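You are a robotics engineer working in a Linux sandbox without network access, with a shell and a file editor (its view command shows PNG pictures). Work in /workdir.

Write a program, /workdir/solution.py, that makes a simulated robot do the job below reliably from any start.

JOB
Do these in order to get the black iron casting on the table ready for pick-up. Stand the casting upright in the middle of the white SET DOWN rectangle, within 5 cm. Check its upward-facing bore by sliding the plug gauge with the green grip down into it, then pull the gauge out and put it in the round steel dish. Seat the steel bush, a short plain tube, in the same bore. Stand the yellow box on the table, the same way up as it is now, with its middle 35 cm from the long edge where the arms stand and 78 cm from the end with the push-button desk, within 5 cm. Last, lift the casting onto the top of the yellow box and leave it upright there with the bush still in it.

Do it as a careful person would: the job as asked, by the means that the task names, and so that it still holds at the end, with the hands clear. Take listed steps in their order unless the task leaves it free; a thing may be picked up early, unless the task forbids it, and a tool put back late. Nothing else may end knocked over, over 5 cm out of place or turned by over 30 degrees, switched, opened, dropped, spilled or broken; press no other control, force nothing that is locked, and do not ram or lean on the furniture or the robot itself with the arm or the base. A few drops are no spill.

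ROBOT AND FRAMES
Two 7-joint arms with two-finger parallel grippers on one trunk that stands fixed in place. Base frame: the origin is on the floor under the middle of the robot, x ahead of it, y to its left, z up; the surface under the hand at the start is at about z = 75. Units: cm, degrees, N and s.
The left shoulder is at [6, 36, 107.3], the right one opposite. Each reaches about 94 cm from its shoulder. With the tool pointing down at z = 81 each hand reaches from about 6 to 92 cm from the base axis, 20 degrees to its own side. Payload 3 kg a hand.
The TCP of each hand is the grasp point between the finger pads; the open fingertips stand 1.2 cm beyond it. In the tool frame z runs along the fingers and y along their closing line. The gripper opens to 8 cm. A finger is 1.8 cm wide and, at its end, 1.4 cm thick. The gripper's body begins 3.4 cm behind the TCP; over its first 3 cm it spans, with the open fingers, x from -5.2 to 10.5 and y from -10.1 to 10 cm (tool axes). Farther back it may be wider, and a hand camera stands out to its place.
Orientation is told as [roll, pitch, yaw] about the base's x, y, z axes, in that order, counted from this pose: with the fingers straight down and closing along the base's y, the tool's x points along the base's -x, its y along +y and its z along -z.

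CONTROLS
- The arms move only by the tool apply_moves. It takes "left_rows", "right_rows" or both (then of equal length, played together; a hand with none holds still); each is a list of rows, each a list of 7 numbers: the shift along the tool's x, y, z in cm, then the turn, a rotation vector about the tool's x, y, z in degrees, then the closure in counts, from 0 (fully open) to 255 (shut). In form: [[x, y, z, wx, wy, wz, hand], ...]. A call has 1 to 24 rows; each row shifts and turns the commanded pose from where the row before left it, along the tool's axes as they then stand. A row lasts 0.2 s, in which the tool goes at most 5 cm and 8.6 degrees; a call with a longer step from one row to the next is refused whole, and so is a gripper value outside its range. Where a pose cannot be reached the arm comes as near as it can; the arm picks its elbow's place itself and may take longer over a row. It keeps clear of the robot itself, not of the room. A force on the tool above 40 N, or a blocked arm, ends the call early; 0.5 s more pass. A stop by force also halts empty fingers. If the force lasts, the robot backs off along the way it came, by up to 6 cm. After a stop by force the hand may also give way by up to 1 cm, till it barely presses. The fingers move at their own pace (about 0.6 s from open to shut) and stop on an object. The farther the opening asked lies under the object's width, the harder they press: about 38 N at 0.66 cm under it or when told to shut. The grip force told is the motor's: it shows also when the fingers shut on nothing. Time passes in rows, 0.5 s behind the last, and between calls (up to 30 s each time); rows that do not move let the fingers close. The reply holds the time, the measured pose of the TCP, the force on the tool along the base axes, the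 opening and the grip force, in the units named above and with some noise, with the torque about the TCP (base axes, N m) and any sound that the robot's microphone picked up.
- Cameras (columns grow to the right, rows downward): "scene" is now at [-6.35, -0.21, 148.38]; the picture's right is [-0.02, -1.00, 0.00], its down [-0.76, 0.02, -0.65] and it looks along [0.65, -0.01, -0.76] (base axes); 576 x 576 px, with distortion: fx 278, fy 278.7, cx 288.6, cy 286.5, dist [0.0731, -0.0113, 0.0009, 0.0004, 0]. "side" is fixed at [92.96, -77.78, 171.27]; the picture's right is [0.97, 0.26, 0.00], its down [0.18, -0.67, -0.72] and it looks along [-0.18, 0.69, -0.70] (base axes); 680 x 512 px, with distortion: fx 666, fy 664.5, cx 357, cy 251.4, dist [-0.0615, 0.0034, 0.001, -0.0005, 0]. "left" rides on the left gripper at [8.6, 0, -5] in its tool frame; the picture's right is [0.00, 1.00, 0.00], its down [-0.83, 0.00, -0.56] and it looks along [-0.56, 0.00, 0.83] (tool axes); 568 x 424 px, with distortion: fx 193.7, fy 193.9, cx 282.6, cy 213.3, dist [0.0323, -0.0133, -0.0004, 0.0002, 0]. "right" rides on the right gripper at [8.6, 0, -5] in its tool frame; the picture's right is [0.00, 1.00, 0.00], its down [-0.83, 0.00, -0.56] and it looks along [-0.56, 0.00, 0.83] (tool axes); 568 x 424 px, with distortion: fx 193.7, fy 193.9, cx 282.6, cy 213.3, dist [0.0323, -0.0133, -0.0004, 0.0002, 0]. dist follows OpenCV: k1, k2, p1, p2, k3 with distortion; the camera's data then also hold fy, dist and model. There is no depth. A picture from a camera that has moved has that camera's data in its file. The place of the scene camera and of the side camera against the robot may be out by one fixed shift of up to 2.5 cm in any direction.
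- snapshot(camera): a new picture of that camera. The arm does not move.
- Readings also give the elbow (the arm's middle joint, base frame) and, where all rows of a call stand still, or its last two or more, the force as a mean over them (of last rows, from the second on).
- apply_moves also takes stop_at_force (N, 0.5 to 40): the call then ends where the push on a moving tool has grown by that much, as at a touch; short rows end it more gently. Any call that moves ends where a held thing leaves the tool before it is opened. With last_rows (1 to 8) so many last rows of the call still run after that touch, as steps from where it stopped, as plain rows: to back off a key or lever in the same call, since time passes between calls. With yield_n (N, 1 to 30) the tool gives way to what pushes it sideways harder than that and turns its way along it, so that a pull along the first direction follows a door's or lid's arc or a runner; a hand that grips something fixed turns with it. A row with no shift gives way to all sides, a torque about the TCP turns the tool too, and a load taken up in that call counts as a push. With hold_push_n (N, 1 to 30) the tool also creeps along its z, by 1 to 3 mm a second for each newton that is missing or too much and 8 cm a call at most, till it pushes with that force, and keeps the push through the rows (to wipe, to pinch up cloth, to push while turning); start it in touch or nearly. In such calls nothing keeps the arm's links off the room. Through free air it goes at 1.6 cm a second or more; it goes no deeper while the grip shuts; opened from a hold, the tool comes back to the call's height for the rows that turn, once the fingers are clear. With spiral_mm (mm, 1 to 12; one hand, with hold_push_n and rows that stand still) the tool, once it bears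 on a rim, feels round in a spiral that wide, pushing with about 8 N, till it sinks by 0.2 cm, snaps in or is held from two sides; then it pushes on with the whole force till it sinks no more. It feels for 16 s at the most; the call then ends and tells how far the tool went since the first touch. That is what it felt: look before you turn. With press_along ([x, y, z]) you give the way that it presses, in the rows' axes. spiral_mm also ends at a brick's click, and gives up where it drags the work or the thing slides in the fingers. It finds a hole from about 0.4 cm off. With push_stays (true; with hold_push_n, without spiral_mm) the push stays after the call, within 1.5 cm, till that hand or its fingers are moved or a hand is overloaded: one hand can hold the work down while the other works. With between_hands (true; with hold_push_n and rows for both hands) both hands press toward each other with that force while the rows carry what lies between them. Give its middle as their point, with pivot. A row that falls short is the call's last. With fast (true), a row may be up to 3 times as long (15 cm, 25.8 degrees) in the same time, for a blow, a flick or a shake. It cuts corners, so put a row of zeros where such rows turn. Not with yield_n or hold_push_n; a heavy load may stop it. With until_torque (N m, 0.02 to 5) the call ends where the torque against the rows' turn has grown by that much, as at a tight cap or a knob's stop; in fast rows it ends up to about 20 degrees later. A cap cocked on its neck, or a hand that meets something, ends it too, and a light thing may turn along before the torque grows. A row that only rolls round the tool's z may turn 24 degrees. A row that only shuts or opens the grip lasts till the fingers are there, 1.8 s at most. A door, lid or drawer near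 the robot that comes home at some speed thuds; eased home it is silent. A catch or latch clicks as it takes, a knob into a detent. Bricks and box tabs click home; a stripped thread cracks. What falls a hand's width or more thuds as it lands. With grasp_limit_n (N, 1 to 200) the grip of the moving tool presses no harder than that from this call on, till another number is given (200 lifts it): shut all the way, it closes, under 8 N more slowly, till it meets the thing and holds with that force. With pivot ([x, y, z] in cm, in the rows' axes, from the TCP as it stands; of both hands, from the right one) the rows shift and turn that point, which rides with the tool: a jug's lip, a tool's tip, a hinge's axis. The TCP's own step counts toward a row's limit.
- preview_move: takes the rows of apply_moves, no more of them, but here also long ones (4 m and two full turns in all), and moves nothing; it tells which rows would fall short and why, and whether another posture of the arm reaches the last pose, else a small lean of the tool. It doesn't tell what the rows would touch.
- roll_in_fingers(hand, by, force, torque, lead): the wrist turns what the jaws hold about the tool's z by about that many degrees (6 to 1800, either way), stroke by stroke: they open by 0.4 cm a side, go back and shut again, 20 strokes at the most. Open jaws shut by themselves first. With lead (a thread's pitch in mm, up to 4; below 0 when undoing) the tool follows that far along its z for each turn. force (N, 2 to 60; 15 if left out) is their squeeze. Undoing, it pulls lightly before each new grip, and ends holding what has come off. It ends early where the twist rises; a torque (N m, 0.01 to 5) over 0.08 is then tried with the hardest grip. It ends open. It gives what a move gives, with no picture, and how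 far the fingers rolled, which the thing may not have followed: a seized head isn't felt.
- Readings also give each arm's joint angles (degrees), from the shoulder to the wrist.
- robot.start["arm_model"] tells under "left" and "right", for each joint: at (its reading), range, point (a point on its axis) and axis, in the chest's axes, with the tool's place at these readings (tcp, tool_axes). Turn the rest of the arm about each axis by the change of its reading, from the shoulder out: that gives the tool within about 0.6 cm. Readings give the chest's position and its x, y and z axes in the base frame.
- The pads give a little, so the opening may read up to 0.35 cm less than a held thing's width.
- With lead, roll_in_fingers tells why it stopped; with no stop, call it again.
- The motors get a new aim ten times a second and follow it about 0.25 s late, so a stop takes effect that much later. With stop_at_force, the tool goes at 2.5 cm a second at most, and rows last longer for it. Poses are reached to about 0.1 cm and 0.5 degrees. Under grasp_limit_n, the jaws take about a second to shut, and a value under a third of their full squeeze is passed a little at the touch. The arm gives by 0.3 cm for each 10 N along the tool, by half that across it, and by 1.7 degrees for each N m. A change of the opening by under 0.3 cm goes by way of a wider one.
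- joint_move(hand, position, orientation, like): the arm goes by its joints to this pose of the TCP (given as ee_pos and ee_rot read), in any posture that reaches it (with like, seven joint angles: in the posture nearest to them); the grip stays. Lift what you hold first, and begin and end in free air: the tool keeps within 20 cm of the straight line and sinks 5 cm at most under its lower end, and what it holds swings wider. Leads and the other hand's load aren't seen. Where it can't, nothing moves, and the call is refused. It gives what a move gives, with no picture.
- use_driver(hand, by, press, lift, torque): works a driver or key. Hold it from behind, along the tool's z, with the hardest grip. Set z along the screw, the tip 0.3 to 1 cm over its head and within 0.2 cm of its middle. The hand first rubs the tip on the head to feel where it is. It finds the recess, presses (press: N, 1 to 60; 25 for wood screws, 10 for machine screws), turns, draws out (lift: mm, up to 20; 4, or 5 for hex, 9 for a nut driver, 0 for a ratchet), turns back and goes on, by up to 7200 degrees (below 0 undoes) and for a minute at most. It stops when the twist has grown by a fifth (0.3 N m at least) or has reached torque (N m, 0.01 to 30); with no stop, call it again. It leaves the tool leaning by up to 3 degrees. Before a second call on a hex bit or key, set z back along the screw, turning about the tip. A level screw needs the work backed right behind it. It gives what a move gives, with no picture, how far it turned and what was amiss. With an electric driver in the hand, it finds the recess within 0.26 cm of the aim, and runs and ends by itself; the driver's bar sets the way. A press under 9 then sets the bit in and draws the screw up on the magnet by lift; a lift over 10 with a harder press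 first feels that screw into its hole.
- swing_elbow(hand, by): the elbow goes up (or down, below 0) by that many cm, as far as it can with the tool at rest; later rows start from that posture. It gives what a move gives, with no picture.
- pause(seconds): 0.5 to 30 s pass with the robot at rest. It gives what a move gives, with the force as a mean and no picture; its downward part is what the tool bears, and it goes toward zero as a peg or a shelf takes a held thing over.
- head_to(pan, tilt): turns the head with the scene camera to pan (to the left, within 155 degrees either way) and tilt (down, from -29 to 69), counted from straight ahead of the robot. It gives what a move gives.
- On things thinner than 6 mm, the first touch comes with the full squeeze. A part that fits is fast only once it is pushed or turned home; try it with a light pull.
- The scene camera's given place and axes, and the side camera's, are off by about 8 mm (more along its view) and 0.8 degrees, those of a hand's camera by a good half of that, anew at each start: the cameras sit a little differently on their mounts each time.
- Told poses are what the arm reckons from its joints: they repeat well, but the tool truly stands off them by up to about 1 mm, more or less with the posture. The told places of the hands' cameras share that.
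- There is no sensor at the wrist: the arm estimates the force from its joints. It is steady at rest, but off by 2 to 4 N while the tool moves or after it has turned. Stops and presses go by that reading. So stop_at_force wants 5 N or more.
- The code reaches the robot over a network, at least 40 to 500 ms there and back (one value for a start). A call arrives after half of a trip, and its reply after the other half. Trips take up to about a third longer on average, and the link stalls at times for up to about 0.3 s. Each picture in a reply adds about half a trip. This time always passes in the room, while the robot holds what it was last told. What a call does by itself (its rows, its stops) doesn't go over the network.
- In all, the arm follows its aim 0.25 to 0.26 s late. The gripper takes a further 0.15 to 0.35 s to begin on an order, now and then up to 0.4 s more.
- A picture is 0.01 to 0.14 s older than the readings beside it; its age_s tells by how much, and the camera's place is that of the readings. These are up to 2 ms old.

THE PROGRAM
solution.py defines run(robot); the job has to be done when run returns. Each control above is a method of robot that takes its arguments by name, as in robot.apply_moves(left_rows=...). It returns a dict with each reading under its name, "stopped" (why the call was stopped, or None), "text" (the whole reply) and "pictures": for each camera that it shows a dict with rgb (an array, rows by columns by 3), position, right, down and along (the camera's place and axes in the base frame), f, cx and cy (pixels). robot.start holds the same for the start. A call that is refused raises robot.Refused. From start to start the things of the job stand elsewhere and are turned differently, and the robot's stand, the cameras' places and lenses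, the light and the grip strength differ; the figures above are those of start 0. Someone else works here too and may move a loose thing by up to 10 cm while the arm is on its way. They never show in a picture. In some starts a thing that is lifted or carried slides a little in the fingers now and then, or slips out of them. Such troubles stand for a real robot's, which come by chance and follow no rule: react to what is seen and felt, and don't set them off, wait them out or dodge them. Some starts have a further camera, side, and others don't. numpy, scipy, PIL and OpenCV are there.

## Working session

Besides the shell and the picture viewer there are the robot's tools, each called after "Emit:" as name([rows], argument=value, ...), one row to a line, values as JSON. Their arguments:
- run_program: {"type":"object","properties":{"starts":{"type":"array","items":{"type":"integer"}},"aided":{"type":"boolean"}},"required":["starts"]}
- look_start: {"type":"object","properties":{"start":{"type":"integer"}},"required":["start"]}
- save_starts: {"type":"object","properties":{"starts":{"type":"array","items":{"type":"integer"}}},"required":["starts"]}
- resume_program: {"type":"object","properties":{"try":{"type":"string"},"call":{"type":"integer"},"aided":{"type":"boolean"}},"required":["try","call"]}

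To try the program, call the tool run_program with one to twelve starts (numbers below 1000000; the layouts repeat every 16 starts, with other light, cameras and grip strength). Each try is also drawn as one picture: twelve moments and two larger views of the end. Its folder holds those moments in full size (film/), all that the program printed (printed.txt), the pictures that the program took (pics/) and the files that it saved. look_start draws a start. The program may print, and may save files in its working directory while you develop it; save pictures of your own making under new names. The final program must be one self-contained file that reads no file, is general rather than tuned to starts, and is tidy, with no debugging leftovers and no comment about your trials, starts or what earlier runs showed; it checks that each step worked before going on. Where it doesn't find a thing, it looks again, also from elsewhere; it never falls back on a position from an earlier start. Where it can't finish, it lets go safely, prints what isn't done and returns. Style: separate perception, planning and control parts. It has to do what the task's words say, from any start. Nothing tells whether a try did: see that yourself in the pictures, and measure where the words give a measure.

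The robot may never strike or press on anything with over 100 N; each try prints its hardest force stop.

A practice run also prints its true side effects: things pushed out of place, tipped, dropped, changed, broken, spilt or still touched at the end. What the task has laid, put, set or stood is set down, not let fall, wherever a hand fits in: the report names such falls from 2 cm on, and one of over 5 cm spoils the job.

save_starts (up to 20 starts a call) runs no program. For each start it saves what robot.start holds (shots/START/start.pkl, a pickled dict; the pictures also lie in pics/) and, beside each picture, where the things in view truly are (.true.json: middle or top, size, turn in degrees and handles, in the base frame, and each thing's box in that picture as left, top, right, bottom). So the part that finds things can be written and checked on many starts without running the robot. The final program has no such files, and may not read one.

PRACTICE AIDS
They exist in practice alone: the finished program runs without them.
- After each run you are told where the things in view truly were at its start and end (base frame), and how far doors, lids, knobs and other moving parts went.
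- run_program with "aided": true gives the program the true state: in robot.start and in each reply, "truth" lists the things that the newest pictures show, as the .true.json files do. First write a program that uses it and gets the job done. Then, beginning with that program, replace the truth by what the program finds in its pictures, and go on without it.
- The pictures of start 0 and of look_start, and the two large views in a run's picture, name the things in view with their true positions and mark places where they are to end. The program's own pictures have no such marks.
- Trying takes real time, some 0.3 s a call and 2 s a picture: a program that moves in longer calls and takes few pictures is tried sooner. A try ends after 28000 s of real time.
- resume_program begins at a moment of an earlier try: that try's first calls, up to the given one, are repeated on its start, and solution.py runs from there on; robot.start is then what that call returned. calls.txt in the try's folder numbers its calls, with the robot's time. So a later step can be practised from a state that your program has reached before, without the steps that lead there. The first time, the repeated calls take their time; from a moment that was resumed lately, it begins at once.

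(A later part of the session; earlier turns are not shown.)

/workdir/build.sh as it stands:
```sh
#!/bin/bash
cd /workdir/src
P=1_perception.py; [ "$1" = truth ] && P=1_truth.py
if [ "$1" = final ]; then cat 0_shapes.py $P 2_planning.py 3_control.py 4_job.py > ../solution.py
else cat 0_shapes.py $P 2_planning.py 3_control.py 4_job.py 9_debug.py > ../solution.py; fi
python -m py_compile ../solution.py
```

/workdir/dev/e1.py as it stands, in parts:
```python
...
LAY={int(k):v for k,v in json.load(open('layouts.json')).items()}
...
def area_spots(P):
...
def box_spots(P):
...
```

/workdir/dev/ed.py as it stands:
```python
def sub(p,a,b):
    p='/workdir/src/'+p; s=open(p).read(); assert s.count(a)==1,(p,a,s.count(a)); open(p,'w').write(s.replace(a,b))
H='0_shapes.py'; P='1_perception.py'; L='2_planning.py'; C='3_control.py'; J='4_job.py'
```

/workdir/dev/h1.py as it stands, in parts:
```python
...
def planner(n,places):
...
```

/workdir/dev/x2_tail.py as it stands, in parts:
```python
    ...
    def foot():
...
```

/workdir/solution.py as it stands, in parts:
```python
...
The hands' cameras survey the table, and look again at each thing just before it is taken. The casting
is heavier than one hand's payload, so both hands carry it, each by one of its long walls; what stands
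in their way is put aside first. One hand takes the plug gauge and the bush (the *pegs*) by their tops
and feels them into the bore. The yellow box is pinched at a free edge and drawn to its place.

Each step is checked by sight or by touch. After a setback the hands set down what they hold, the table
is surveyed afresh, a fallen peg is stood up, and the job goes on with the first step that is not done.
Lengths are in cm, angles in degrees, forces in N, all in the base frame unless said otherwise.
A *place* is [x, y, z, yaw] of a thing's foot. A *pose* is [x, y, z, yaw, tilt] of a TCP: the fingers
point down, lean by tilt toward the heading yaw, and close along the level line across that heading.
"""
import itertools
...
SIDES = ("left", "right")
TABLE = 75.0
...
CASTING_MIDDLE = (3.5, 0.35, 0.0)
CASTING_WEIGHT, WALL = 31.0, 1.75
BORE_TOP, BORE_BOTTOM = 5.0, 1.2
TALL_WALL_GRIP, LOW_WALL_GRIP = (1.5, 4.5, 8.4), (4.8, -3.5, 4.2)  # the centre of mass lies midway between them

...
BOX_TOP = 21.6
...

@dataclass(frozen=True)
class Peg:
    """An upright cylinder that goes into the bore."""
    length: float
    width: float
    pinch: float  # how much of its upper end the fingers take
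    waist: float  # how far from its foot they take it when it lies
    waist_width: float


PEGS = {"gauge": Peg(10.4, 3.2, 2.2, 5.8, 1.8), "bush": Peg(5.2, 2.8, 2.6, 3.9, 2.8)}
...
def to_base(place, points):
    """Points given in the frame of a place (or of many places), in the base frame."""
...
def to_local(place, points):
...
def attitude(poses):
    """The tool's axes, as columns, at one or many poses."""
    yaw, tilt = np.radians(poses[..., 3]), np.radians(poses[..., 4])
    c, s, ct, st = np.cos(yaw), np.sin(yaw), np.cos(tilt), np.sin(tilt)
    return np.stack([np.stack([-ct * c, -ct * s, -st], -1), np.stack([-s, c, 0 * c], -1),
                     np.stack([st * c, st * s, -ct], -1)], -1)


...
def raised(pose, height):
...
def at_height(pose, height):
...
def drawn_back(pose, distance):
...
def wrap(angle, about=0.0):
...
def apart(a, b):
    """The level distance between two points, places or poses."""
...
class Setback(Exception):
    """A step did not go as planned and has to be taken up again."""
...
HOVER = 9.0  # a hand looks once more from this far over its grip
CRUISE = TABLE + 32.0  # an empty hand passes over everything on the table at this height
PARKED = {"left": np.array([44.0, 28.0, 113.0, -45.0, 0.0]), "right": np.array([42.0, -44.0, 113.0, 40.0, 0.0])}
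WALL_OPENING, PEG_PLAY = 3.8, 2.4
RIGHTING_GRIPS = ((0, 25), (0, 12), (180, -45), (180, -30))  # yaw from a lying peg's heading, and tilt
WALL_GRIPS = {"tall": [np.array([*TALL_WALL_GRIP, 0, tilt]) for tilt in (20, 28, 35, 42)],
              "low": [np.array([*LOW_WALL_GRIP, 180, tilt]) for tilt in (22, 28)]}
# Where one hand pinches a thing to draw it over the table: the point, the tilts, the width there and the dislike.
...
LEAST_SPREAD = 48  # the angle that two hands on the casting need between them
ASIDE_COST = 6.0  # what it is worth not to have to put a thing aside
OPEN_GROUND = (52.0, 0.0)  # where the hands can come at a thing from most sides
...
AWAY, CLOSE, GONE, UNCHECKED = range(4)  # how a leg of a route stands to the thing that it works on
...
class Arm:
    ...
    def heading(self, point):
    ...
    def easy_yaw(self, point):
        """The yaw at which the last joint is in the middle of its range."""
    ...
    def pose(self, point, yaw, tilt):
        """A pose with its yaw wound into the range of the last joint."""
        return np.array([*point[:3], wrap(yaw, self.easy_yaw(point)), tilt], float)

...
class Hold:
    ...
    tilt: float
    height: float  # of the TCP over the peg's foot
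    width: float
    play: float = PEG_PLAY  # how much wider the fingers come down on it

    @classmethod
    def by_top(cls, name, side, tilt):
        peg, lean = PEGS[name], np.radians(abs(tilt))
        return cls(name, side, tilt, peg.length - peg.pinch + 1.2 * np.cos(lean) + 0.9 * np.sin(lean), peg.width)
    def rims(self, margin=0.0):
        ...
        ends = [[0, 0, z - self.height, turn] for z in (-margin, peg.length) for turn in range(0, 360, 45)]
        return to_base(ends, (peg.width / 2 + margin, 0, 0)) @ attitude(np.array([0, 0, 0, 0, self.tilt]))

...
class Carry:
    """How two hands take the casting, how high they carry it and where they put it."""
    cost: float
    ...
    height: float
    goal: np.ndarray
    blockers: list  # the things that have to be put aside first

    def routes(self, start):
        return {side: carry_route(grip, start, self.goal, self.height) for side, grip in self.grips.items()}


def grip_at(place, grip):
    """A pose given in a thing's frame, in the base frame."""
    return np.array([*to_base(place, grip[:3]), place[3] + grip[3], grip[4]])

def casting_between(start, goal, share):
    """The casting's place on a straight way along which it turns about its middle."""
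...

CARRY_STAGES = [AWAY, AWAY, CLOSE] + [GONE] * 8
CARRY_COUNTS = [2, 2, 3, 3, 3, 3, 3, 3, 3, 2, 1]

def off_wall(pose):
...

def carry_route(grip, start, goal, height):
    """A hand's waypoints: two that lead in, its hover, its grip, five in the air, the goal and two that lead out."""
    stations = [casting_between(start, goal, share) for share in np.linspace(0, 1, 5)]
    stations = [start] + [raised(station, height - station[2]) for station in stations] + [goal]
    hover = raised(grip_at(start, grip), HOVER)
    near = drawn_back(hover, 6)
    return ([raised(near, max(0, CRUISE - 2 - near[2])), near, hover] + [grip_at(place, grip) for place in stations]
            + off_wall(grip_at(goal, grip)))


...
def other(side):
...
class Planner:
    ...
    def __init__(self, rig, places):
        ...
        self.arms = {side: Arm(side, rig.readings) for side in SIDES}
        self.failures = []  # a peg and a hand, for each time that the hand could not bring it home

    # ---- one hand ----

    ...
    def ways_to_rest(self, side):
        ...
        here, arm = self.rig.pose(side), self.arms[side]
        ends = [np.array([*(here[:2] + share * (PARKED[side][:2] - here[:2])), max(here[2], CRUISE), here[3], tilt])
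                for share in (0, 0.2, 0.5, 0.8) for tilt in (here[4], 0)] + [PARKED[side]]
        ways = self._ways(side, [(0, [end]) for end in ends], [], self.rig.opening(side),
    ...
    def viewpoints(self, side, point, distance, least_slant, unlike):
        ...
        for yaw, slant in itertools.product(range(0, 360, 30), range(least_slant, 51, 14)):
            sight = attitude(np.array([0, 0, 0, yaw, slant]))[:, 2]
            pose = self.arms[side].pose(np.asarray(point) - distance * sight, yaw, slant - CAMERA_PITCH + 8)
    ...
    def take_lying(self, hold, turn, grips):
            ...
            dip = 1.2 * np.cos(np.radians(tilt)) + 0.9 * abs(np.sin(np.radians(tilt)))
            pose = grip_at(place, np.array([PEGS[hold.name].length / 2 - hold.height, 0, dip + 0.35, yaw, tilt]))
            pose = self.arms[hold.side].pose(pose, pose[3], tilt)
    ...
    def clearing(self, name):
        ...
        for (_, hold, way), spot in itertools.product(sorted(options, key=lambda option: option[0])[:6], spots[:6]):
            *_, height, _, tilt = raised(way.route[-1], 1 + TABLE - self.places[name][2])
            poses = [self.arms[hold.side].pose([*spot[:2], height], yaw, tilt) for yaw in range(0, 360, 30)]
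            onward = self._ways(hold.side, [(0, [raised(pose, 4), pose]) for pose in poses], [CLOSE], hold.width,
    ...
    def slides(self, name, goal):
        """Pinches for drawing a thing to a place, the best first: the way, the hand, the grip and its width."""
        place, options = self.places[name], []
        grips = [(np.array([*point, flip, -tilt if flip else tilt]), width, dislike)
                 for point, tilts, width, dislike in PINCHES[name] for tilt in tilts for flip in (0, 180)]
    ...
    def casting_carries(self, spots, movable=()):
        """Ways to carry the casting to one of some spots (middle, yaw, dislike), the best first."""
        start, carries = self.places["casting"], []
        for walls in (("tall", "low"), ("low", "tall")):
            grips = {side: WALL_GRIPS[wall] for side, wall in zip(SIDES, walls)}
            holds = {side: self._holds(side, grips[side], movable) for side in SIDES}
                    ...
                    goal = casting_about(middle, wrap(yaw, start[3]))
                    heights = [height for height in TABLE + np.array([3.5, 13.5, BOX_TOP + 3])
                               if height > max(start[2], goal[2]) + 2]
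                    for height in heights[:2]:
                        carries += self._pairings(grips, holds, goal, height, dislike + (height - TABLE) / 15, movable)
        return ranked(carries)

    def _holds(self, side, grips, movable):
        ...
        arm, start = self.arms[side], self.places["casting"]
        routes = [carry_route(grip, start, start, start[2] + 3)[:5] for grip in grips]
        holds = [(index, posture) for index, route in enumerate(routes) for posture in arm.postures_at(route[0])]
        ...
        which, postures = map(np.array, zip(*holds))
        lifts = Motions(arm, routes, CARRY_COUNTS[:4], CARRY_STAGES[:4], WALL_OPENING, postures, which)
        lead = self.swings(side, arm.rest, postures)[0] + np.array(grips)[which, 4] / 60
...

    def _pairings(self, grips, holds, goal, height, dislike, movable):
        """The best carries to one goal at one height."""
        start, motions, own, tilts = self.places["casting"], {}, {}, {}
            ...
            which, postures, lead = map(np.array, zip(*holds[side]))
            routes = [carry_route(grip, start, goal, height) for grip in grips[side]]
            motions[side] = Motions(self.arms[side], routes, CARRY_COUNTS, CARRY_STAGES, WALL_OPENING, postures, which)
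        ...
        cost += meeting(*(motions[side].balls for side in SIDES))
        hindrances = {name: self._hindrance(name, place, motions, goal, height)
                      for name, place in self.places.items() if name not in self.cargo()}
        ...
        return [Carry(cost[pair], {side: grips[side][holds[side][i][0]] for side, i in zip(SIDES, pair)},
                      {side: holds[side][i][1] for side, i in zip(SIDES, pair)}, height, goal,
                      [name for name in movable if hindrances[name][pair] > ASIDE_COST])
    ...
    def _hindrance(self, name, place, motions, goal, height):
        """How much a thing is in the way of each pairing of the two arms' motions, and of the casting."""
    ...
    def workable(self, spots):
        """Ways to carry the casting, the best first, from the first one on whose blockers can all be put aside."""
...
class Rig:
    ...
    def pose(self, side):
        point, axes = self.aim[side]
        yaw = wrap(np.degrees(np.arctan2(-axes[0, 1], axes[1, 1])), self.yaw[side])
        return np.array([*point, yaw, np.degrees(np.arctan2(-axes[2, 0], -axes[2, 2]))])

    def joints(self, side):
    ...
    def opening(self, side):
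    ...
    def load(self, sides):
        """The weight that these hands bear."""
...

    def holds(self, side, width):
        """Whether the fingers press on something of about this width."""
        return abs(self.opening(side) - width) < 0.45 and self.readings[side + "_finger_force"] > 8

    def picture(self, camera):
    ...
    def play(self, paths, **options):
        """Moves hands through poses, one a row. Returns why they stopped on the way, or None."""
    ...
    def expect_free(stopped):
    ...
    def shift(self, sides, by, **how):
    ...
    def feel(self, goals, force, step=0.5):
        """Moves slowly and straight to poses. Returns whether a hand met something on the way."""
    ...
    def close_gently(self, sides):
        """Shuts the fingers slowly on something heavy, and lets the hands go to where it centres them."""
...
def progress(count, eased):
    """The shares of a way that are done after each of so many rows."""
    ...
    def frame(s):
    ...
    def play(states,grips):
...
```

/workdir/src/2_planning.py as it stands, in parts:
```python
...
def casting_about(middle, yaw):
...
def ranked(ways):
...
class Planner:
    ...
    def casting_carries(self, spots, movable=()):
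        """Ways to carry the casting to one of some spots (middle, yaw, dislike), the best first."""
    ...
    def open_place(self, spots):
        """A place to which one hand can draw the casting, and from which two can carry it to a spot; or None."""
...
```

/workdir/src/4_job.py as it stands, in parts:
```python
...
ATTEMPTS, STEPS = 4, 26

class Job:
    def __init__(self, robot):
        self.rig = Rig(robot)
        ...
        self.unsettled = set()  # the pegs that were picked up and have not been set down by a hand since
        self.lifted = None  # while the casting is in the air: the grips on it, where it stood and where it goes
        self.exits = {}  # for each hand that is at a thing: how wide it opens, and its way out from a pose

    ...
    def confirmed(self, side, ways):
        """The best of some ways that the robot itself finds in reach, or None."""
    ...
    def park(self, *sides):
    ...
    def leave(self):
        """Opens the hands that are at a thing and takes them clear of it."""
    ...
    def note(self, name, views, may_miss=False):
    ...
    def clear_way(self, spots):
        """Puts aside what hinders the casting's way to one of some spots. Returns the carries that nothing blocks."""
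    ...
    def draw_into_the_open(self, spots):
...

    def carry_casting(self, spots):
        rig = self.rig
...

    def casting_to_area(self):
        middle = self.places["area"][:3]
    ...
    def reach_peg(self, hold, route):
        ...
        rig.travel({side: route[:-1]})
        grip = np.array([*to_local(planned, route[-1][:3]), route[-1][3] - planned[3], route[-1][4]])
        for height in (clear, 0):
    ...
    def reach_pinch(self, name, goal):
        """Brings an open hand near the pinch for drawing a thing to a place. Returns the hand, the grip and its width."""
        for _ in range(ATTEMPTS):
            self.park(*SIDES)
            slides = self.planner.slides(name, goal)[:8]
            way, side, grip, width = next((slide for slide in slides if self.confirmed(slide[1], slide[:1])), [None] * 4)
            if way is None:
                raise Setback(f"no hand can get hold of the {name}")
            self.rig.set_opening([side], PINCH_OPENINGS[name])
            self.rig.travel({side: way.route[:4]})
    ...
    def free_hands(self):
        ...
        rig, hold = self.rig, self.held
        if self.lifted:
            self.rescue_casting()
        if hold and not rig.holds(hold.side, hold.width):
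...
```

```bash
cd /workdir; rm -rf src_old3; cp -r src src_old3; cd dev; python - <<'EOF'
from ed import *
sub(H,"""A *place* is [x, y, z, yaw] of a thing's foot. A *pose* is [x, y, z, yaw, tilt] of a TCP: the fingers
point down, lean by tilt toward the heading yaw, and close along the level line across that heading.
""","""A *place* is [x, y, z, yaw] of a thing's foot. A *pose* is [x, y, z, yaw, tilt, roll] of a TCP: the fingers
point down, lean by tilt toward the heading yaw and close across that heading, about which the hand may roll.
""")
sub(H,"""is heavier than one hand's payload, so both hands carry it, each by one of its long walls; what stands
in their way is put aside first. One hand takes the plug gauge and the bush (the *pegs*) by their tops
and feels them into the bore. The yellow box is pinched at a free edge and drawn to its place.
""","""is heavier than one hand's payload, so both hands carry it, each by one of its long walls; what stands
in their way is put aside first. Where the grip is weak they *bank* it, so that part of its weight lies
square on the pads. One hand takes the plug gauge and the bush (the *pegs*) by their tops and feels them
into the bore. The yellow box is pinched at a free edge and drawn to its place.
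""")
sub(H,"CASTING_WEIGHT, WALL = 31.0, 1.75\n","CASTING_WEIGHT, WALL = 31.0, 1.75\nLOW_EDGE, TALL_EDGE = (0.0, -4.3, 0.0), (0.0, 5.3, 0.0)  # on the long edges of its base\n")
sub(H,'''    yaw, tilt = np.radians(poses[..., 3]), np.radians(poses[..., 4])
    c, s, ct, st = np.cos(yaw), np.sin(yaw), np.cos(tilt), np.sin(tilt)
    return np.stack([np.stack([-ct * c, -ct * s, -st], -1), np.stack([-s, c, 0 * c], -1),
                     np.stack([st * c, st * s, -ct], -1)], -1)
''','''    angles = np.radians(poses[..., 3:, None])
    (c, ct, cr), (s, st, sr) = np.moveaxis(np.cos(angles), -2, 0), np.moveaxis(np.sin(angles), -2, 0)
    ahead, across, up = np.concatenate([c, s, 0 * c], -1), np.concatenate([-s, c, 0 * c], -1), np.array([0, 0, 1])
    across, up = cr * across + sr * up, cr * up - sr * across
    return np.stack([-ct * ahead - st * up, across, st * ahead - ct * up], -1)


def pose_at(point, yaw, tilt):
    return np.array([*point[:3], yaw, tilt, 0], float)


def pose_with(point, axes, about):
    """The pose that has these axes, with its yaw wound to about an angle."""
    yaw, tilt = np.degrees(np.arctan2([-axes[0, 1], -axes[2, 0]], [axes[1, 1], -axes[2, 2]]))
    return np.array([*point, wrap(yaw, about), tilt, np.degrees(np.arcsin(axes[2, 1]))])
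''')
sub(L,'PARKED = {"left": np.array([44.0, 28.0, 113.0, -45.0, 0.0]), "right": np.array([42.0, -44.0, 113.0, 40.0, 0.0])}','PARKED = {"left": pose_at((44, 28, 113), -45, 0), "right": pose_at((42, -44, 113), 40, 0)}')
sub(L,'np.array([*TALL_WALL_GRIP, 0, tilt])','pose_at(TALL_WALL_GRIP, 0, tilt)')
sub(L,'np.array([*LOW_WALL_GRIP, 180, tilt])','pose_at(LOW_WALL_GRIP, 180, tilt)')
sub(L,'return np.array([*point[:3], wrap(yaw, self.easy_yaw(point)), tilt], float)','return pose_at(point, wrap(yaw, self.easy_yaw(point)), tilt)')
sub(L,'attitude(np.array([0, 0, 0, 0, self.tilt]))','attitude(pose_at((0, 0, 0), 0, self.tilt))')
sub(L,'return np.array([*to_base(place, grip[:3]), place[3] + grip[3], grip[4]])','''return np.array([*to_base(place, grip[:3]), place[3] + grip[3], *grip[4:]])


def grip_of(place, pose):
    """A pose in a thing's frame."""
    return np.array([*to_local(place, pose[:3]), pose[3] - place[3], *pose[4:]])


def banked(grip, bank):
    """Where a grip on the casting goes when the casting rolls about a long edge of its base."""
    edge, turn = LOW_EDGE if bank > 0 else TALL_EDGE, Rotation.from_euler("x", bank, degrees=True).as_matrix()
    return pose_with(edge + turn @ (grip[:3] - edge), turn @ attitude(grip), grip[3])


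def grounded(bank):
    """As much of a bank as the hands have room for while the casting's edge is down."""
    return np.clip(bank, -GROUND_BANK, GROUND_BANK)''')
sub(L,'''        ends = [np.array([*(here[:2] + share * (PARKED[side][:2] - here[:2])), max(here[2], CRUISE), here[3], tilt])
''','''        ends = [pose_at([*(here[:2] + share * (PARKED[side][:2] - here[:2])), max(here[2], CRUISE)], here[3], tilt)
''')
sub(L,'attitude(np.array([0, 0, 0, yaw, slant]))','attitude(pose_at(point, yaw, slant))')
sub(L,'np.array([*point, flip, -tilt if flip else tilt])','pose_at(point, flip, -tilt if flip else tilt)')
sub(L,'grip_at(place, np.array([PEGS[hold.name].length / 2 - hold.height, 0, dip + 0.35, yaw, tilt]))','grip_at(place, pose_at((PEGS[hold.name].length / 2 - hold.height, 0, dip + 0.35), yaw, tilt))')
sub(L,'''            *_, height, _, tilt = raised(way.route[-1], 1 + TABLE - self.places[name][2])
''','''            height, tilt = way.route[-1][2] + 1 + TABLE - self.places[name][2], way.route[-1][4]
''')
sub(L,'''ASIDE_COST = 6.0''','''WEAK_GRIP = 22.5  # under this squeeze, friction alone does not hold the casting for long
BANK, GROUND_BANK = 38, 22
LIFT_OFF = 3.5  # the least height at which the casting is carried
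ASIDE_COST = 6.0''')
sub(L,'''    height: float
    goal: np.ndarray
    blockers: list  # the things that have to be put aside first

    def routes(self, start):
        return {side: carry_route(grip, start, self.goal, self.height) for side, grip in self.grips.items()}
''','''    goal: np.ndarray
    height: float
    bank: float
    blockers: list  # the things that have to be put aside first

    def routes(self, start):
        return {side: carry_route(grip, start, self.goal, self.height, self.bank) for side, grip in self.grips.items()}
''')
sub(L,'"""How two hands take the casting, how high they carry it and where they put it."""','"""How two hands take the casting, where they put it and how they carry it there."""')
sub(L,'''CARRY_STAGES = [AWAY, AWAY, CLOSE] + [GONE] * 8
CARRY_COUNTS = [2, 2, 3, 3, 3, 3, 3, 3, 3, 2, 1]''','''CARRY_STAGES = [AWAY, AWAY, CLOSE] + [GONE] * 12
CARRY_COUNTS = [2, 2, 3, 2, 2, 2, 3, 3, 3, 3, 2, 2, 2, 2, 1]''')
sub(L,'''def carry_route(grip, start, goal, height):
    """A hand's waypoints: two that lead in, its hover, its grip, five in the air, the goal and two that lead out."""
    stations = [casting_between(start, goal, share) for share in np.linspace(0, 1, 5)]
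    stations = [start] + [raised(station, height - station[2]) for station in stations] + [goal]
    hover = raised(grip_at(start, grip), HOVER)
    near = drawn_back(hover, 6)
    return ([raised(near, max(0, CRUISE - 2 - near[2])), near, hover] + [grip_at(place, grip) for place in stations]
            + off_wall(grip_at(goal, grip)))
''','''def carry_route(grip, start, goal, height, bank):
    """A hand's waypoints: three that lead in, three for the lift-off, five across, three to land and two out."""
    tipped, aloft = banked(grip, grounded(bank)), banked(grip, bank)
    lift_off, landing = ([grip_at(end, grip), grip_at(end, tipped), grip_at(raised(end, LIFT_OFF), aloft)]
                         for end in (start, goal))
    across = [grip_at(at_height(casting_between(start, goal, share), height), aloft) for share in np.linspace(0, 1, 5)]
    hover = raised(lift_off[0], HOVER)
    near = drawn_back(hover, 6)
    return [at_height(near, max(near[2], CRUISE - 2)), near, hover, *lift_off, *across, *landing[::-1],
            *off_wall(landing[0])]
''')
sub(L,'''        self.failures = []  # a peg and a hand, for each time that the hand could not bring it home
''','''        self.failures = []  # a peg and a hand, for each time that the hand could not bring it home
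        self.weak = False  # whether the hands' grip has been felt to be weak
''')
sub(L,'''        start, carries = self.places["casting"], []
''','''        start, carries = self.places["casting"], []
        banks = [(BANK, 0), (-BANK, 0), (0, 2 * ASIDE_COST)] if self.weak else [(0, 0)]
''')
sub(L,'''                    heights = [height for height in TABLE + np.array([3.5, 13.5, BOX_TOP + 3])
                               if height > max(start[2], goal[2]) + 2]
                    for height in heights[:2]:
                        carries += self._pairings(grips, holds, goal, height, dislike + (height - TABLE) / 15, movable)
''','''                    heights = [height for height in TABLE + LIFT_OFF + np.array([0, 10, BOX_TOP])
                               if height > max(start[2], goal[2]) + 2]
                    for height, (bank, extra) in itertools.product(heights[:2], banks):
                        extra += dislike + (height - TABLE) / (3 if extra else 15)
                        carries += self._pairings(grips, holds, (goal, height, bank), extra, movable)
''')
sub(L,'routes = [carry_route(grip, start, start, start[2] + 3)[:5] for grip in grips]','routes = [carry_route(grip, start, start, start[2], 0)[:6] for grip in grips]')
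sub(L,'CARRY_COUNTS[:4], CARRY_STAGES[:4]','CARRY_COUNTS[:5], CARRY_STAGES[:5]')
sub(L,'''    def _pairings(self, grips, holds, goal, height, dislike, movable):
        """The best carries to one goal at one height."""''','''    def _pairings(self, grips, holds, course, dislike, movable):
        """The best carries on one course: a goal, a height and a bank."""''')
sub(L,'carry_route(grip, start, goal, height) for grip in grips[side]','carry_route(grip, start, *course) for grip in grips[side]')
sub(L,'hindrances = {name: self._hindrance(name, place, motions, goal, height)','hindrances = {name: self._hindrance(name, place, motions, *course[:2])')
sub(L,'for side, i in zip(SIDES, pair)}, height, goal,','for side, i in zip(SIDES, pair)}, *course,')
sub(C,'''        point, axes = self.aim[side]
        yaw = wrap(np.degrees(np.arctan2(-axes[0, 1], axes[1, 1])), self.yaw[side])
        return np.array([*point, yaw, np.degrees(np.arctan2(-axes[2, 0], -axes[2, 2]))])
''','''        return pose_with(*self.aim[side], self.yaw[side])
''')
sub(C,'''    def holds(self, side, width):
        """Whether the fingers press on something of about this width."""
        return abs(self.opening(side) - width) < 0.45 and self.readings[side + "_finger_force"] > 8
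''','''    def squeeze(self, side):
        return self.readings[side + "_finger_force"]

    def holds(self, side, width):
        """Whether the fingers press on something of about this width."""
        return abs(self.opening(side) - width) < 0.45 and self.squeeze(side) > 8
''')
s=open('/workdir/src/4_job.py').read()
a=s.index('    def carry_casting(self, spots):'); b=s.index('    def casting_to_area(self):')
s=s[:a]+'''    def grip_walls(self):
        """Shuts the hands on the walls. Returns whether they are as strong as the carry was planned for."""
        rig, known = self.rig, self.planner.weak
        rig.close_gently(SIDES)
        if not all(rig.holds(side, WALL) for side in SIDES):
            raise Setback("the fingers missed the casting's walls")
        self.planner.weak = known or np.mean([rig.squeeze(side) for side in SIDES]) < WEAK_GRIP
        return self.planner.weak == known

    def carry_casting(self, spots):
        rig = self.rig
        for _ in range(ATTEMPTS + 1):
            carry = self.enter_carry(self.clear_way(spots))
            if carry is None:
                self.draw_into_the_open(spots)
            elif self.reach_walls(carry) and self.grip_walls():
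                break
            self.leave()
        else:
            raise Setback("the two hands do not get at the casting")
        start, goal, bank = self.places["casting"], carry.goal, carry.bank
        self.lift = Lift({side: grip_of(start, rig.pose(side)) for side in SIDES}, [start, goal])
        self.move_casting(start, grounded(bank))
        self.move_casting(raised(start, LIFT_OFF), bank, 0.8)
        if rig.load(SIDES) < 0.6 * CASTING_WEIGHT:
            raise Setback("the casting did not come up")
        for place in (at_height(start, carry.height), at_height(goal, carry.height), raised(goal, 2.8)):
            self.move_casting(place, bank)
        self.lower_casting(4.3)
        self.planner.note("casting", goal)
        self.leave()
        self.park(*SIDES)

    def move_casting(self, goal, bank, step=2.4):
        """Takes the held casting straight to a place and a bank, and notes how far it has come."""
        rig, lift, start = self.rig, self.lift, self.places["casting"]
        way = max(np.linalg.norm(goal[:3] - start[:3]) / step, abs(goal[3] - start[3]) / 6, abs(bank - lift.bank) / 5)
        if way < 0.01:
            return
        stations = [(casting_between(start, goal, share), lift.bank + share * (bank - lift.bank))
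                    for share in progress(int(np.ceil(1.5 * way + 0.01)), True)]
        paths = {side: np.array([grip_at(place, banked(grip, roll)) for place, roll in stations])
                 for side, grip in lift.grips.items()}
        stopped = rig.play(paths)
        off = sum(np.linalg.norm(poses - rig.pose(side), axis=1) for side, poses in paths.items())
        place, lift.bank = stations[off.argmin() if stopped else -1]
        self.planner.note("casting", place)
        rig.expect_free(stopped)
        if not all(rig.holds(side, WALL) for side in paths):
            raise Setback("a hand has lost its grip on the casting")

    def lower_casting(self, depth):
        """Lowers the held casting till it touches, rolls it level and goes on till its weight is off the hands."""
        rig, sides = self.rig, list(self.lift.grips)
        self.move_casting(self.places["casting"], grounded(self.lift.bank))
        height = rig.pose(sides[0])[2]
        rig.feel({side: raised(rig.pose(side), -depth) for side in sides}, 8)
        self.planner.note("casting", raised(self.places["casting"], rig.pose(sides[0])[2] - height))
        self.move_casting(self.places["casting"], 0)
        for _ in range(28):
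            if rig.load(sides) < 4 * len(sides):
                self.lift = None
                return
            rig.shift(sides, (0, 0, -0.25), step=0.2)
        raise Setback("the casting found nothing to stand on")

    def rescue_casting(self):
        """Sets the casting down after trouble in the air, at the nearer end of its way, with the hands that have it."""
        rig, lift, here = self.rig, self.lift, self.places["casting"]
        lift.grips = {side: grip for side, grip in lift.grips.items() if rig.holds(side, WALL)}
        holding, ends, lift.ends = list(lift.grips), lift.ends, []
        if ends and len(holding) == 1:
            rig.play({other(*holding): [drawn_back(rig.pose(other(*holding)), way) for way in (1, 3, 5, 6)]})
        if ends and rig.load(holding) > 0.75 * CASTING_WEIGHT:
            end = min(ends, key=lambda end: apart(end, here) + 20 * (end[2] > TABLE and len(holding) == 1))
            if apart(end, here) > 1:
                self.move_casting(at_height(end, max(here[2], end[2])), lift.bank)
        if rig.load(holding) > 6 or holding and lift.bank:
            self.lower_casting(here[2] - TABLE + 1.5)
        self.lift = None

'''+s[b:]
open('/workdir/src/4_job.py','w').write(s)
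sub(J,"        self.lifted = None  # while the casting is in the air: the grips on it, where it stood and where it goes\n","        self.lift = None  # while the hands bear the casting\n")
sub(J,"        if self.lifted:\n","        if self.lift:\n")
sub(J,'''class Job:
''','''@dataclass
class Lift:
    """The casting in the hands."""
    grips: dict  # for each hand that has it, its pose in the casting's frame
    ends: list  # where it stood and where it goes
    bank: float = 0.0


class Job:
''')
sub(J,"grip = np.array([*to_local(planned, route[-1][:3]), route[-1][3] - planned[3], route[-1][4]])","grip = grip_of(planned, route[-1])")
sub(J,'''        """Brings an open hand near the pinch for drawing a thing to a place. Returns the hand, the grip and its width."""
''','''        """Brings an open hand near a pinch for drawing a thing to a place. Returns the hand, its grip and the width."""
''')
sub(J,'''            slides = self.planner.slides(name, goal)[:8]
            way, side, grip, width = next((slide for slide in slides if self.confirmed(slide[1], slide[:1])), [None] * 4)
            if way is None:
                raise Setback(f"no hand can get hold of the {name}")
''','''            for way, side, grip, width in self.planner.slides(name, goal)[:8]:
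                if self.confirmed(side, [way]):
                    break
            else:
                raise Setback(f"no hand can get hold of the {name}")
''')
EOF
cd ..; ./build.sh; awk 'length>120' solution.py | grep -v "log(\|print(\|_wrap\|SHOTS\|pose=self" ; cd dev; cat > e3.py <<'EOF'
from e1 import *
def both(n,weak):
    P=planner(n,LAY[n]); out=[]; P.weak=weak; t=time.time()
    c=P.workable(area_spots(P))
    if not c: return 'none'
    c=c[0]; f=lambda c:(round(float(c.cost),1),[int(g[4]) for g in c.grips.values()],c.blockers,int(c.height-75),int(c.goal[3]),'bank',c.bank)
    out.append(f(c)); pl=P.places
    pl['casting']=c.goal; pl['box'][:2]=pl['area'][:2]+(-1,-37); pl['gauge']=S.raised(pl['dish'],1.4); pl['bush']=S.raised(pl['casting'],1.2)
    c=P.workable(box_spots(P)); out.append(f(c[0]) if c else 'none'); return out,'%.0fs'%(time.time()-t)
if __name__=='__main__':
    for n in eval(sys.argv[2]): print(n,*both(n,int(sys.argv[1])),flush=True)
EOF
(python e3.py 1 "range(8)" > /tmp/a.txt &  python e3.py 1 "range(8,16)" > /tmp/b.txt; wait); cat /tmp/a.txt /tmp/b.txt
```

```text
                d = np.array(t['centre']) - self.rig.measured(side)[0]; d[2] += self.held.height - PEGS[self.held.name].length / 2
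0 [(17.7, [20, 28], ['gauge'], 3, -60, 'bank', 38), (11.0, [42, 22], [], 25, -61, 'bank', 38)] 16s
1 [(9.6, [20, 28], [], 3, -90, 'bank', 38), (11.6, [42, 28], [], 25, -60, 'bank', 38)] 11s
2 [(20.9, [22, 28], [], 13, 90, 'bank', 0), (11.4, [28, 35], [], 25, 122, 'bank', -38)] 16s
3 [(18.5, [28, 28], ['gauge'], 13, 90, 'bank', -38), (24.3, [28, 28], [], 25, 90, 'bank', 0)] 12s
4 [(22.0, [20, 28], [], 3, -60, 'bank', 0), (24.5, [42, 22], [], 25, -91, 'bank', 0)] 9s
5 [(13.1, [28, 22], ['gauge'], 3, -90, 'bank', 38), (11.2, [42, 28], [], 25, -60, 'bank', 38)] 17s
6 [(6.7, [42, 22], [], 13, -90, 'bank', -38), (8.4, [42, 28], [], 25, -60, 'bank', -38)] 16s
7 [(18.5, [22, 28], [], 3, 90, 'bank', 0), (24.2, [28, 28], [], 25, 90, 'bank', 0)] 16s
8 [(11.9, [20, 28], [], 13, -60, 'bank', 38), (26.5, [28, 28], [], 25, -59, 'bank', 0)] 12s
9 [(12.6, [42, 22], ['gauge'], 3, 240, 'bank', 38), (8.6, [35, 22], [], 25, 270, 'bank', 38)] 14s
10 [(28.8, [28, 20], ['box'], 13, 90, 'bank', 0), (13.2, [28, 28], [], 25, 58, 'bank', -38)] 15s
11 [(7.7, [42, 28], [], 13, -90, 'bank', -38), (10.4, [35, 28], [], 25, -90, 'bank', 38)] 15s
12 [(22.7, [28, 35], [], 13, 90, 'bank', 0), (10.3, [22, 42], [], 25, 120, 'bank', -38)] 14s
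13 [(25.2, [42, 28], [], 13, -90, 'bank', 0), (11.6, [28, 28], [], 25, -62, 'bank', 38)] 15s
14 [(16.5, [22, 28], ['gauge'], 3, 90, 'bank', -38), (26.2, [28, 28], [], 25, 119, 'bank', 0)] 15s
15 [(20.1, [28, 35], [], 3, 60, 'bank', 0), (9.0, [28, 28], [], 25, 89, 'bank', -38)] 14s
```

```bash
cd /workdir/dev; cat > e4.py <<'EOF'
from e1 import *
# final lift: which banks are feasible from which start yaw / shift
def costs(n,yaw,dx=0,dy=0):
    P=planner(n,LAY[n]); P.weak=True; pl=P.places
    pl['casting']=S.casting_about(pl['area'][:3]+(dx,dy,0),yaw); pl['box'][:2]=pl['area'][:2]+(-1,-37); pl['gauge']=S.raised(pl['dish'],1.4); pl['bush']=S.raised(pl['casting'],1.2)
    c=[c for c in P.casting_carries(box_spots(P)) if c.bank]
    return '%5.1f%s'%(c[0].cost,'+-'[c[0].bank<0]) if c else '   -  '
for n in eval(sys.argv[1]):
    print(n,LAY[n]['area'][:2],*[costs(n,y) for y in (60,90,120,-60,-90,-120)],'| near',*[costs(n,y,-7,-7) for y in (60,90,120,-60,-90,-120)],flush=True)
EOF
(python e4.py "3,4,7" > /tmp/a.txt &  python e4.py "8,14,12" > /tmp/b.txt; wait); cat /tmp/a.txt /tmp/b.txt; python -c "
import json;L=json.load(open('layouts.json'));print([(k,v['area'][:2]) for k,v in L.items()])"
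```

```text
3 [61.0, 17.0]   9.3-    -      -      -    11.3+   9.9+ | near  11.1-    -      -      -     7.6-  14.0-
4 [61.0, 17.0]   9.3-    -      -      -    10.4+   8.7+ | near   9.1-    -      -      -     7.6-   8.6+
7 [56.0, 12.0]   9.1-    -      -      -     6.8-   9.2+ | near    -     7.8+  10.5+   9.4-   7.7-  13.0-
8 [66.0, 17.0]  13.1-  11.9-    -      -    11.8+  25.7+ | near  12.3-    -      -    13.0+  10.7-  12.4+
14 [61.0, 17.0]  12.2-    -      -      -    12.9+  11.5+ | near  10.6+   9.7+    -      -     8.0-   9.8-
12 [71.0, 27.0]  11.7-  10.3-    -      -      -      -   | near    -    11.8-    -      -    10.2+    -  
[('0', [66.0, 12.0]), ('1', [66.0, 12.0]), ('2', [66.0, 12.0]), ('3', [61.0, 17.0]), ('4', [61.0, 17.0]), ('5', [61.0, 22.0]), ('6', [61.0, 12.0]), ('7', [56.0, 12.0]), ('8', [66.0, 17.0]), ('9', [56.0, 22.0]), ('10', [61.0, 22.0]), ('11', [61.0, 17.0]), ('12', [71.0, 27.0]), ('13', [61.0, 27.0]), ('14', [61.0, 17.0]), ('15', [61.0, 22.0])]
```

```bash
cd /workdir/dev; python - <<'EOF'
from ed import *
sub(L,'''        banks = [(BANK, 0), (-BANK, 0), (0, 2 * ASIDE_COST)] if self.weak else [(0, 0)]
''','')
sub(L,'''                    for height, (bank, extra) in itertools.product(heights[:2], banks):
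                        extra += dislike + (height - TABLE) / (3 if extra else 15)
                        carries += self._pairings(grips, holds, (goal, height, bank), extra, movable)
        return ranked(carries)
''','''                    for height in heights[:2]:
                        for bank, extra in self._banks(height):
                            extra += dislike + (height - TABLE) / 15
                            carries += self._pairings(grips, holds, (goal, height, bank), extra, movable)
        return ranked(carries)

    def _banks(self, height):
        """The banks at which the casting may be carried so high, with their dislikes."""
        if not self.weak:
            return [(0, 0)]
        return [(BANK, 0), (-BANK, 0)] + [(0, ASIDE_COST)] * bool(height <= TABLE + LIFT_OFF)
''')
EOF
cat > e3.py <<'EOF'
from e1 import *
f=lambda c:(round(float(c.cost),1),c.blockers,int(c.height-75),int(c.goal[3]),'bank',c.bank)
def plan(P,spots,out):
    c=P.workable(spots)
    if not c:
        g=P.open_place(spots); out.append('NONE' if g is None else ('drag',(g-P.places['casting']).round()[[0,1,3]].tolist()))
        if g is None: return None
        P.note('casting',g); c=P.workable(spots)
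    out.append(f(c[0])); return c[0]
def both(n,weak):
    P=planner(n,LAY[n]); out=[]; P.weak=weak; t=time.time(); pl=P.places
    c=plan(P,area_spots(P),out)
    pl['casting']=c.goal if c else S.casting_about(pl['area'][:3],90); pl['box'][:2]=pl['area'][:2]+(-1,-37); pl['gauge']=S.raised(pl['dish'],1.4); pl['bush']=S.raised(pl['casting'],1.2)
    plan(P,box_spots(P),out); return *out,'%.0fs'%(time.time()-t)
if __name__=='__main__':
    for n in eval(sys.argv[2]): print(n,*both(n,int(sys.argv[1])),flush=True)
EOF
(python e3.py 1 "range(8)" > /tmp/a.txt &  python e3.py 1 "range(8,16)" > /tmp/b.txt; wait); cat /tmp/a.txt /tmp/b.txt
```

```text
0 (16.9, ['gauge'], 3, -60, 'bank', 0) (19.6, [], 25, -61, 'bank', 38) 11s
1 (9.6, [], 3, -90, 'bank', 38) (11.6, [], 25, -60, 'bank', 38) 9s
2 (16.7, ['bush'], 3, 90, 'bank', 0) (11.4, [], 25, 122, 'bank', -38) 12s
3 (18.5, ['gauge'], 13, 90, 'bank', -38) ('drag', [-5.0, 0.0, 0.0]) (10.6, [], 25, 120, 'bank', 38) 16s
4 (15.0, [], 3, -60, 'bank', 0) ('drag', [-3.0, -2.0, -25.0]) (7.4, [], 25, -61, 'bank', -38) 14s
5 (13.1, ['gauge'], 3, -90, 'bank', 38) (11.2, [], 25, -60, 'bank', 38) 14s
6 (6.7, [], 13, -90, 'bank', -38) (8.4, [], 25, -60, 'bank', -38) 12s
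7 (11.5, [], 3, 90, 'bank', 0) ('drag', [-4.0, -2.0, 0.0]) (9.0, [], 25, 120, 'bank', 38) 23s
8 (11.9, [], 13, -60, 'bank', 38) ('drag', [-1.0, -4.0, -25.0]) (12.5, [], 25, -89, 'bank', 38) 17s
9 (12.6, ['gauge'], 3, 240, 'bank', 38) (8.6, [], 25, 270, 'bank', 38) 11s
10 (30.2, ['gauge', 'bush', 'box'], 3, 90, 'bank', 0) (13.2, [], 25, 58, 'bank', -38) 12s
11 (7.7, [], 13, -90, 'bank', -38) (10.4, [], 25, -90, 'bank', 38) 11s
12 (19.8, ['gauge'], 3, 60, 'bank', 0) (11.7, [], 25, 120, 'bank', -38) 10s
13 (22.5, ['gauge'], 3, -120, 'bank', 0) ('drag', [-4.0, -4.0, 25.0]) (8.6, [], 25, -62, 'bank', -38) 21s
14 (11.6, [], 3, 90, 'bank', 0) ('drag', [-4.0, -2.0, 0.0]) (11.3, [], 25, 119, 'bank', 38) 25s
15 (13.2, [], 3, 60, 'bank', 0) (9.0, [], 25, 89, 'bank', -38) 10s
```

```bash
cd /workdir; cat > dev/weak.sh <<'EOF'
#!/bin/bash
# debug build in which the casting is gripped with a limited force
cd /workdir; ./build.sh; sed -i "s/for limit in (7, 200):/for limit in (7, ${1:-19}):/" solution.py
EOF
chmod +x dev/weak.sh; cat > dev/cl.sh <<'EOF'
#!/bin/bash
# the carries of a run
grep -E "move_casting|lower_casting|PRINT|STEP casting|^casting_carries|open_place|CRASH" /workdir/runs/$1/log.txt | sed "s/'//g; s/np.float64//g; s/array//g; s/, q, \[[^]]*\]//g; s/grips=.*goal=/goal=/" | cut -c1-${2:-230}
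EOF
chmod +x dev/cl.sh; ./build.sh
```

```text
(no output)
```

Emit:
run_program(starts=[105], aided=true)

```text
start 105: the program ran to its end; ended at 528 s after 301 calls; force stops 1, the hardest at 40 N; side effects: none; picture: runs/046_start105/film.png
truly, at the start (base frame, cm): iron casting middle [36.9, -3.8, 79.9], turned 178.0 degrees; fixture table set-down area top [56.0, 22.0, 75.0], turned 180.0 degrees; plug gauge middle [45.7, 19.5, 80.2], turned -179.0 degrees; bore top [40.4, -3.5, 76.2], turned 178.0 degrees; steel parts dish middle [38.4, 41.8, 77.1], turned -133.0 degrees; steel bush middle [54.3, -3.5, 77.6], turned -121.0 degrees; yellow box middle [68.0, -19.1, 85.8], turned 0.0 degrees; fixture table top [78.0, 8.0, 75.0], turned 180.0 degrees
truly, at the end (base frame, cm): iron casting middle [55.8, -14.1, 101.5], turned -88.0 degrees; fixture table set-down area top [56.0, 22.0, 75.0], turned 180.0 degrees; plug gauge middle [38.4, 41.7, 81.6], turned -106.0 degrees; bore top [55.3, -10.7, 97.8], turned -88.0 degrees; steel parts dish middle [38.4, 41.8, 77.1], turned -133.0 degrees; steel bush middle [55.2, -10.7, 100.4], turned -15.0 degrees; yellow box middle [54.8, -14.8, 85.8], turned -1.0 degrees; fixture table top [78.0, 8.0, 75.0], turned 180.0 degrees; outer green start button middle [52.5, 53.7, 81.8], slid to -0.0 (shut 0.0, open 0.4); blue reset button middle [58.5, 53.7, 81.8], slid to -0.0 (shut 0.0, open 0.4); red emergency stop middle [65.5, 53.7, 83.6], slid to 0.0 (shut 0.0, open 0.8)
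truly, parts that move: outer green start button slides from 0 (shut) to 4 (open) mm: -0 at the start, -0 to -0 on the way, -0 at the end; blue reset button slides from 0 (shut) to 4 (open) mm: -0 at the start, -0 to -0 on the way, -0 at the end; red emergency stop slides from 0 (shut) to 8 (open) mm: 0 at the start, 0 to 0 on the way, 0 at the end; power switch turns from 0 (shut) to 90 (open) degrees: 90 at the start, 90 to 90 on the way, 90 at the end
  aside gauge [45.71 19.52 75.    0.  ] [array([30.12, 28.52, 75.  ,  0.  ])]
  STOP t455 casting_to_box
Setback: stopped in row 7 (right hand): the force on the tool passed its limit at 40 N (the readings are from after the stop); th
Setback: a hand has lost its grip on the casting
The job is done.
```

```bash
cd /workdir; dev/cl.sh $(ls runs | tail -1)
```

```text
STEP casting_to_area
casting_carries [] -> (36, Carry(cost=(7.364832504621941), goal=([ 53.95,  24.88,  75.  , 300.  ]), height=(88.5), bank=0, blockers=[])) (3.6s)
casting_carries [] -> (20, Carry(cost=(12.82646363388166), goal=([ 57.45,  25.23,  75.  , 240.  ]), height=(78.5), bank=38, blockers=[gauge])) (7.2s)
PRINT   aside gauge [45.71 19.52 75.    0.  ] [([30.12, 28.52, 75.  ,  0.  ])]
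casting_carries [] -> (20, Carry(cost=(6.98133995888819), goal=([ 57.45,  25.23,  75.  , 240.  ]), height=(78.5), bank=38, blockers=[])) (7.1s)
   t201 move_casting (l, [38.54, -4.5, 86.17], [178.0, 35.0, 22.0], F, [-1, -6, -2], w, 1.62, 20) (r, [35.57, 1.79, 79.32], [358.0, 22.0, -22.0], F, [2, -2, 1], w, 1.93, 20) 
   t203 move_casting (l, [38.71, -1.07, 90.62], [178.0, 35.0, 38.0], F, [-2, 0, -17], w, 1.6, 20) (r, [35.62, 2.94, 82.29], [358.0, 22.0, -38.0], F, [2, 2, -18], w, 1.93, 20) 
   t208 move_casting (l, [54.59, 25.12, 90.55], [240.0, 35.0, 38.0], F, [-3, -2, -20], w, 1.6, 20) (r, [49.64, 24.29, 82.17], [420.0, 22.0, -38.0], F, [0, 1, -14], w, 1.91, 20) 
   t208 move_casting (l, [54.57, 25.04, 89.85], [240.0, 35.0, 38.0], F, [-2, -1, -20], w, 1.6, 20) (r, [49.63, 24.25, 81.48], [420.0, 22.0, -38.0], F, [1, 0, -12], w, 1.91, 20) 
   t210 move_casting (l, [57.37, 23.44, 88.87], [240.0, 35.0, 22.0], F, [-2, 0, -17], w, 1.6, 20) (r, [50.6, 23.63, 81.83], [420.0, 22.0, -22.0], F, [0, 0, -16], w, 1.91, 20) 
   t214 move_casting (l, [60.62, 21.57, 83.87], [240.0, 35.0, 0.0], F, [1, -3, -11], w, 1.6, 20) (r, [51.94, 22.79, 79.56], [420.0, 22.0, 0.0], F, [-4, -1, -13], w, 1.91, 20) 
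STEP casting_to_box
casting_carries [] -> (20, Carry(cost=(8.585385454502882), goal=([ 55.43, -11.11,  96.6 , 269.29]), height=(100.1), bank=38, blockers=[])) (3.3s)
   t438 move_casting (l, [57.53, 23.44, 86.17], [241.0, 35.0, 22.0], F, [6, -3, -2], w, 1.64, 20) (r, [50.57, 23.61, 79.3], [420.0, 22.0, -22.0], F, [3, -1, 3], w, 1.93, 20) 
   t441 move_casting (l, [54.56, 25.22, 90.62], [241.0, 35.0, 38.0], F, [0, 3, -24], w, 1.64, 20) (r, [49.68, 24.18, 81.92], [420.0, 22.0, -38.0], F, [-1, 1, -12], w, 1.93, 20) 
   t444 move_casting (l, [54.62, 25.18, 112.3], [241.0, 35.0, 38.0], F, [1, 1, -19], w, 1.66, 20) (r, [49.67, 24.12, 103.66], [420.0, 22.0, -38.0], F, [-1, 1, -19], w, 1.94, 20) 
   t450 move_casting (l, [52.93, -12.47, 112.19], [270.0, 35.0, 38.0], F, [1, 3, -18], w, 1.66, 20) (r, [49.0, -15.87, 103.65], [449.0, 22.0, -38.0], F, [-1, 2, -18], w, 1.94, 20) 
   t450 move_casting (l, [52.93, -12.52, 111.52], [270.0, 35.0, 38.0], F, [3, 3, -17], w, 1.67, 20) (r, [48.96, -15.85, 102.98], [449.0, 22.0, -38.0], F, [0, -1, -15], w, 1.94, 20) 
   t452 move_casting (l, [56.16, -12.52, 110.6], [270.0, 35.0, 22.0], F, [-2, 2, -17], w, 1.64, 20) (r, [50.14, -15.87, 103.37], [449.0, 22.0, -22.0], F, [-1, -3, -17], w, 1.91, 21) 
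   t455 move_casting (l, [59.51, -12.26, 107.65], [270.0, 36.0, 5.0], F, [-7, 7, -12], w, 1.31, 9) (r, [51.22, -15.74, 103.12], [449.0, 22.0, -4.0], F, [0, 2, -3], w, 0.94, 0) stopped in row 7 (right hand): the force on the tool p
PRINT   STOP t455 casting_to_box
PRINT Setback: stopped in row 7 (right hand): the force on the tool passed its limit at 40 N (the readings are from after the stop); th
   t459 move_casting (l, [59.74, -12.9, 107.07], [270.0, 35.0, 0.0], F, [-5, -6, 11], w, 0.0, 16) 
PRINT Setback: a hand has lost its grip on the casting
PRINT The job is done.
```

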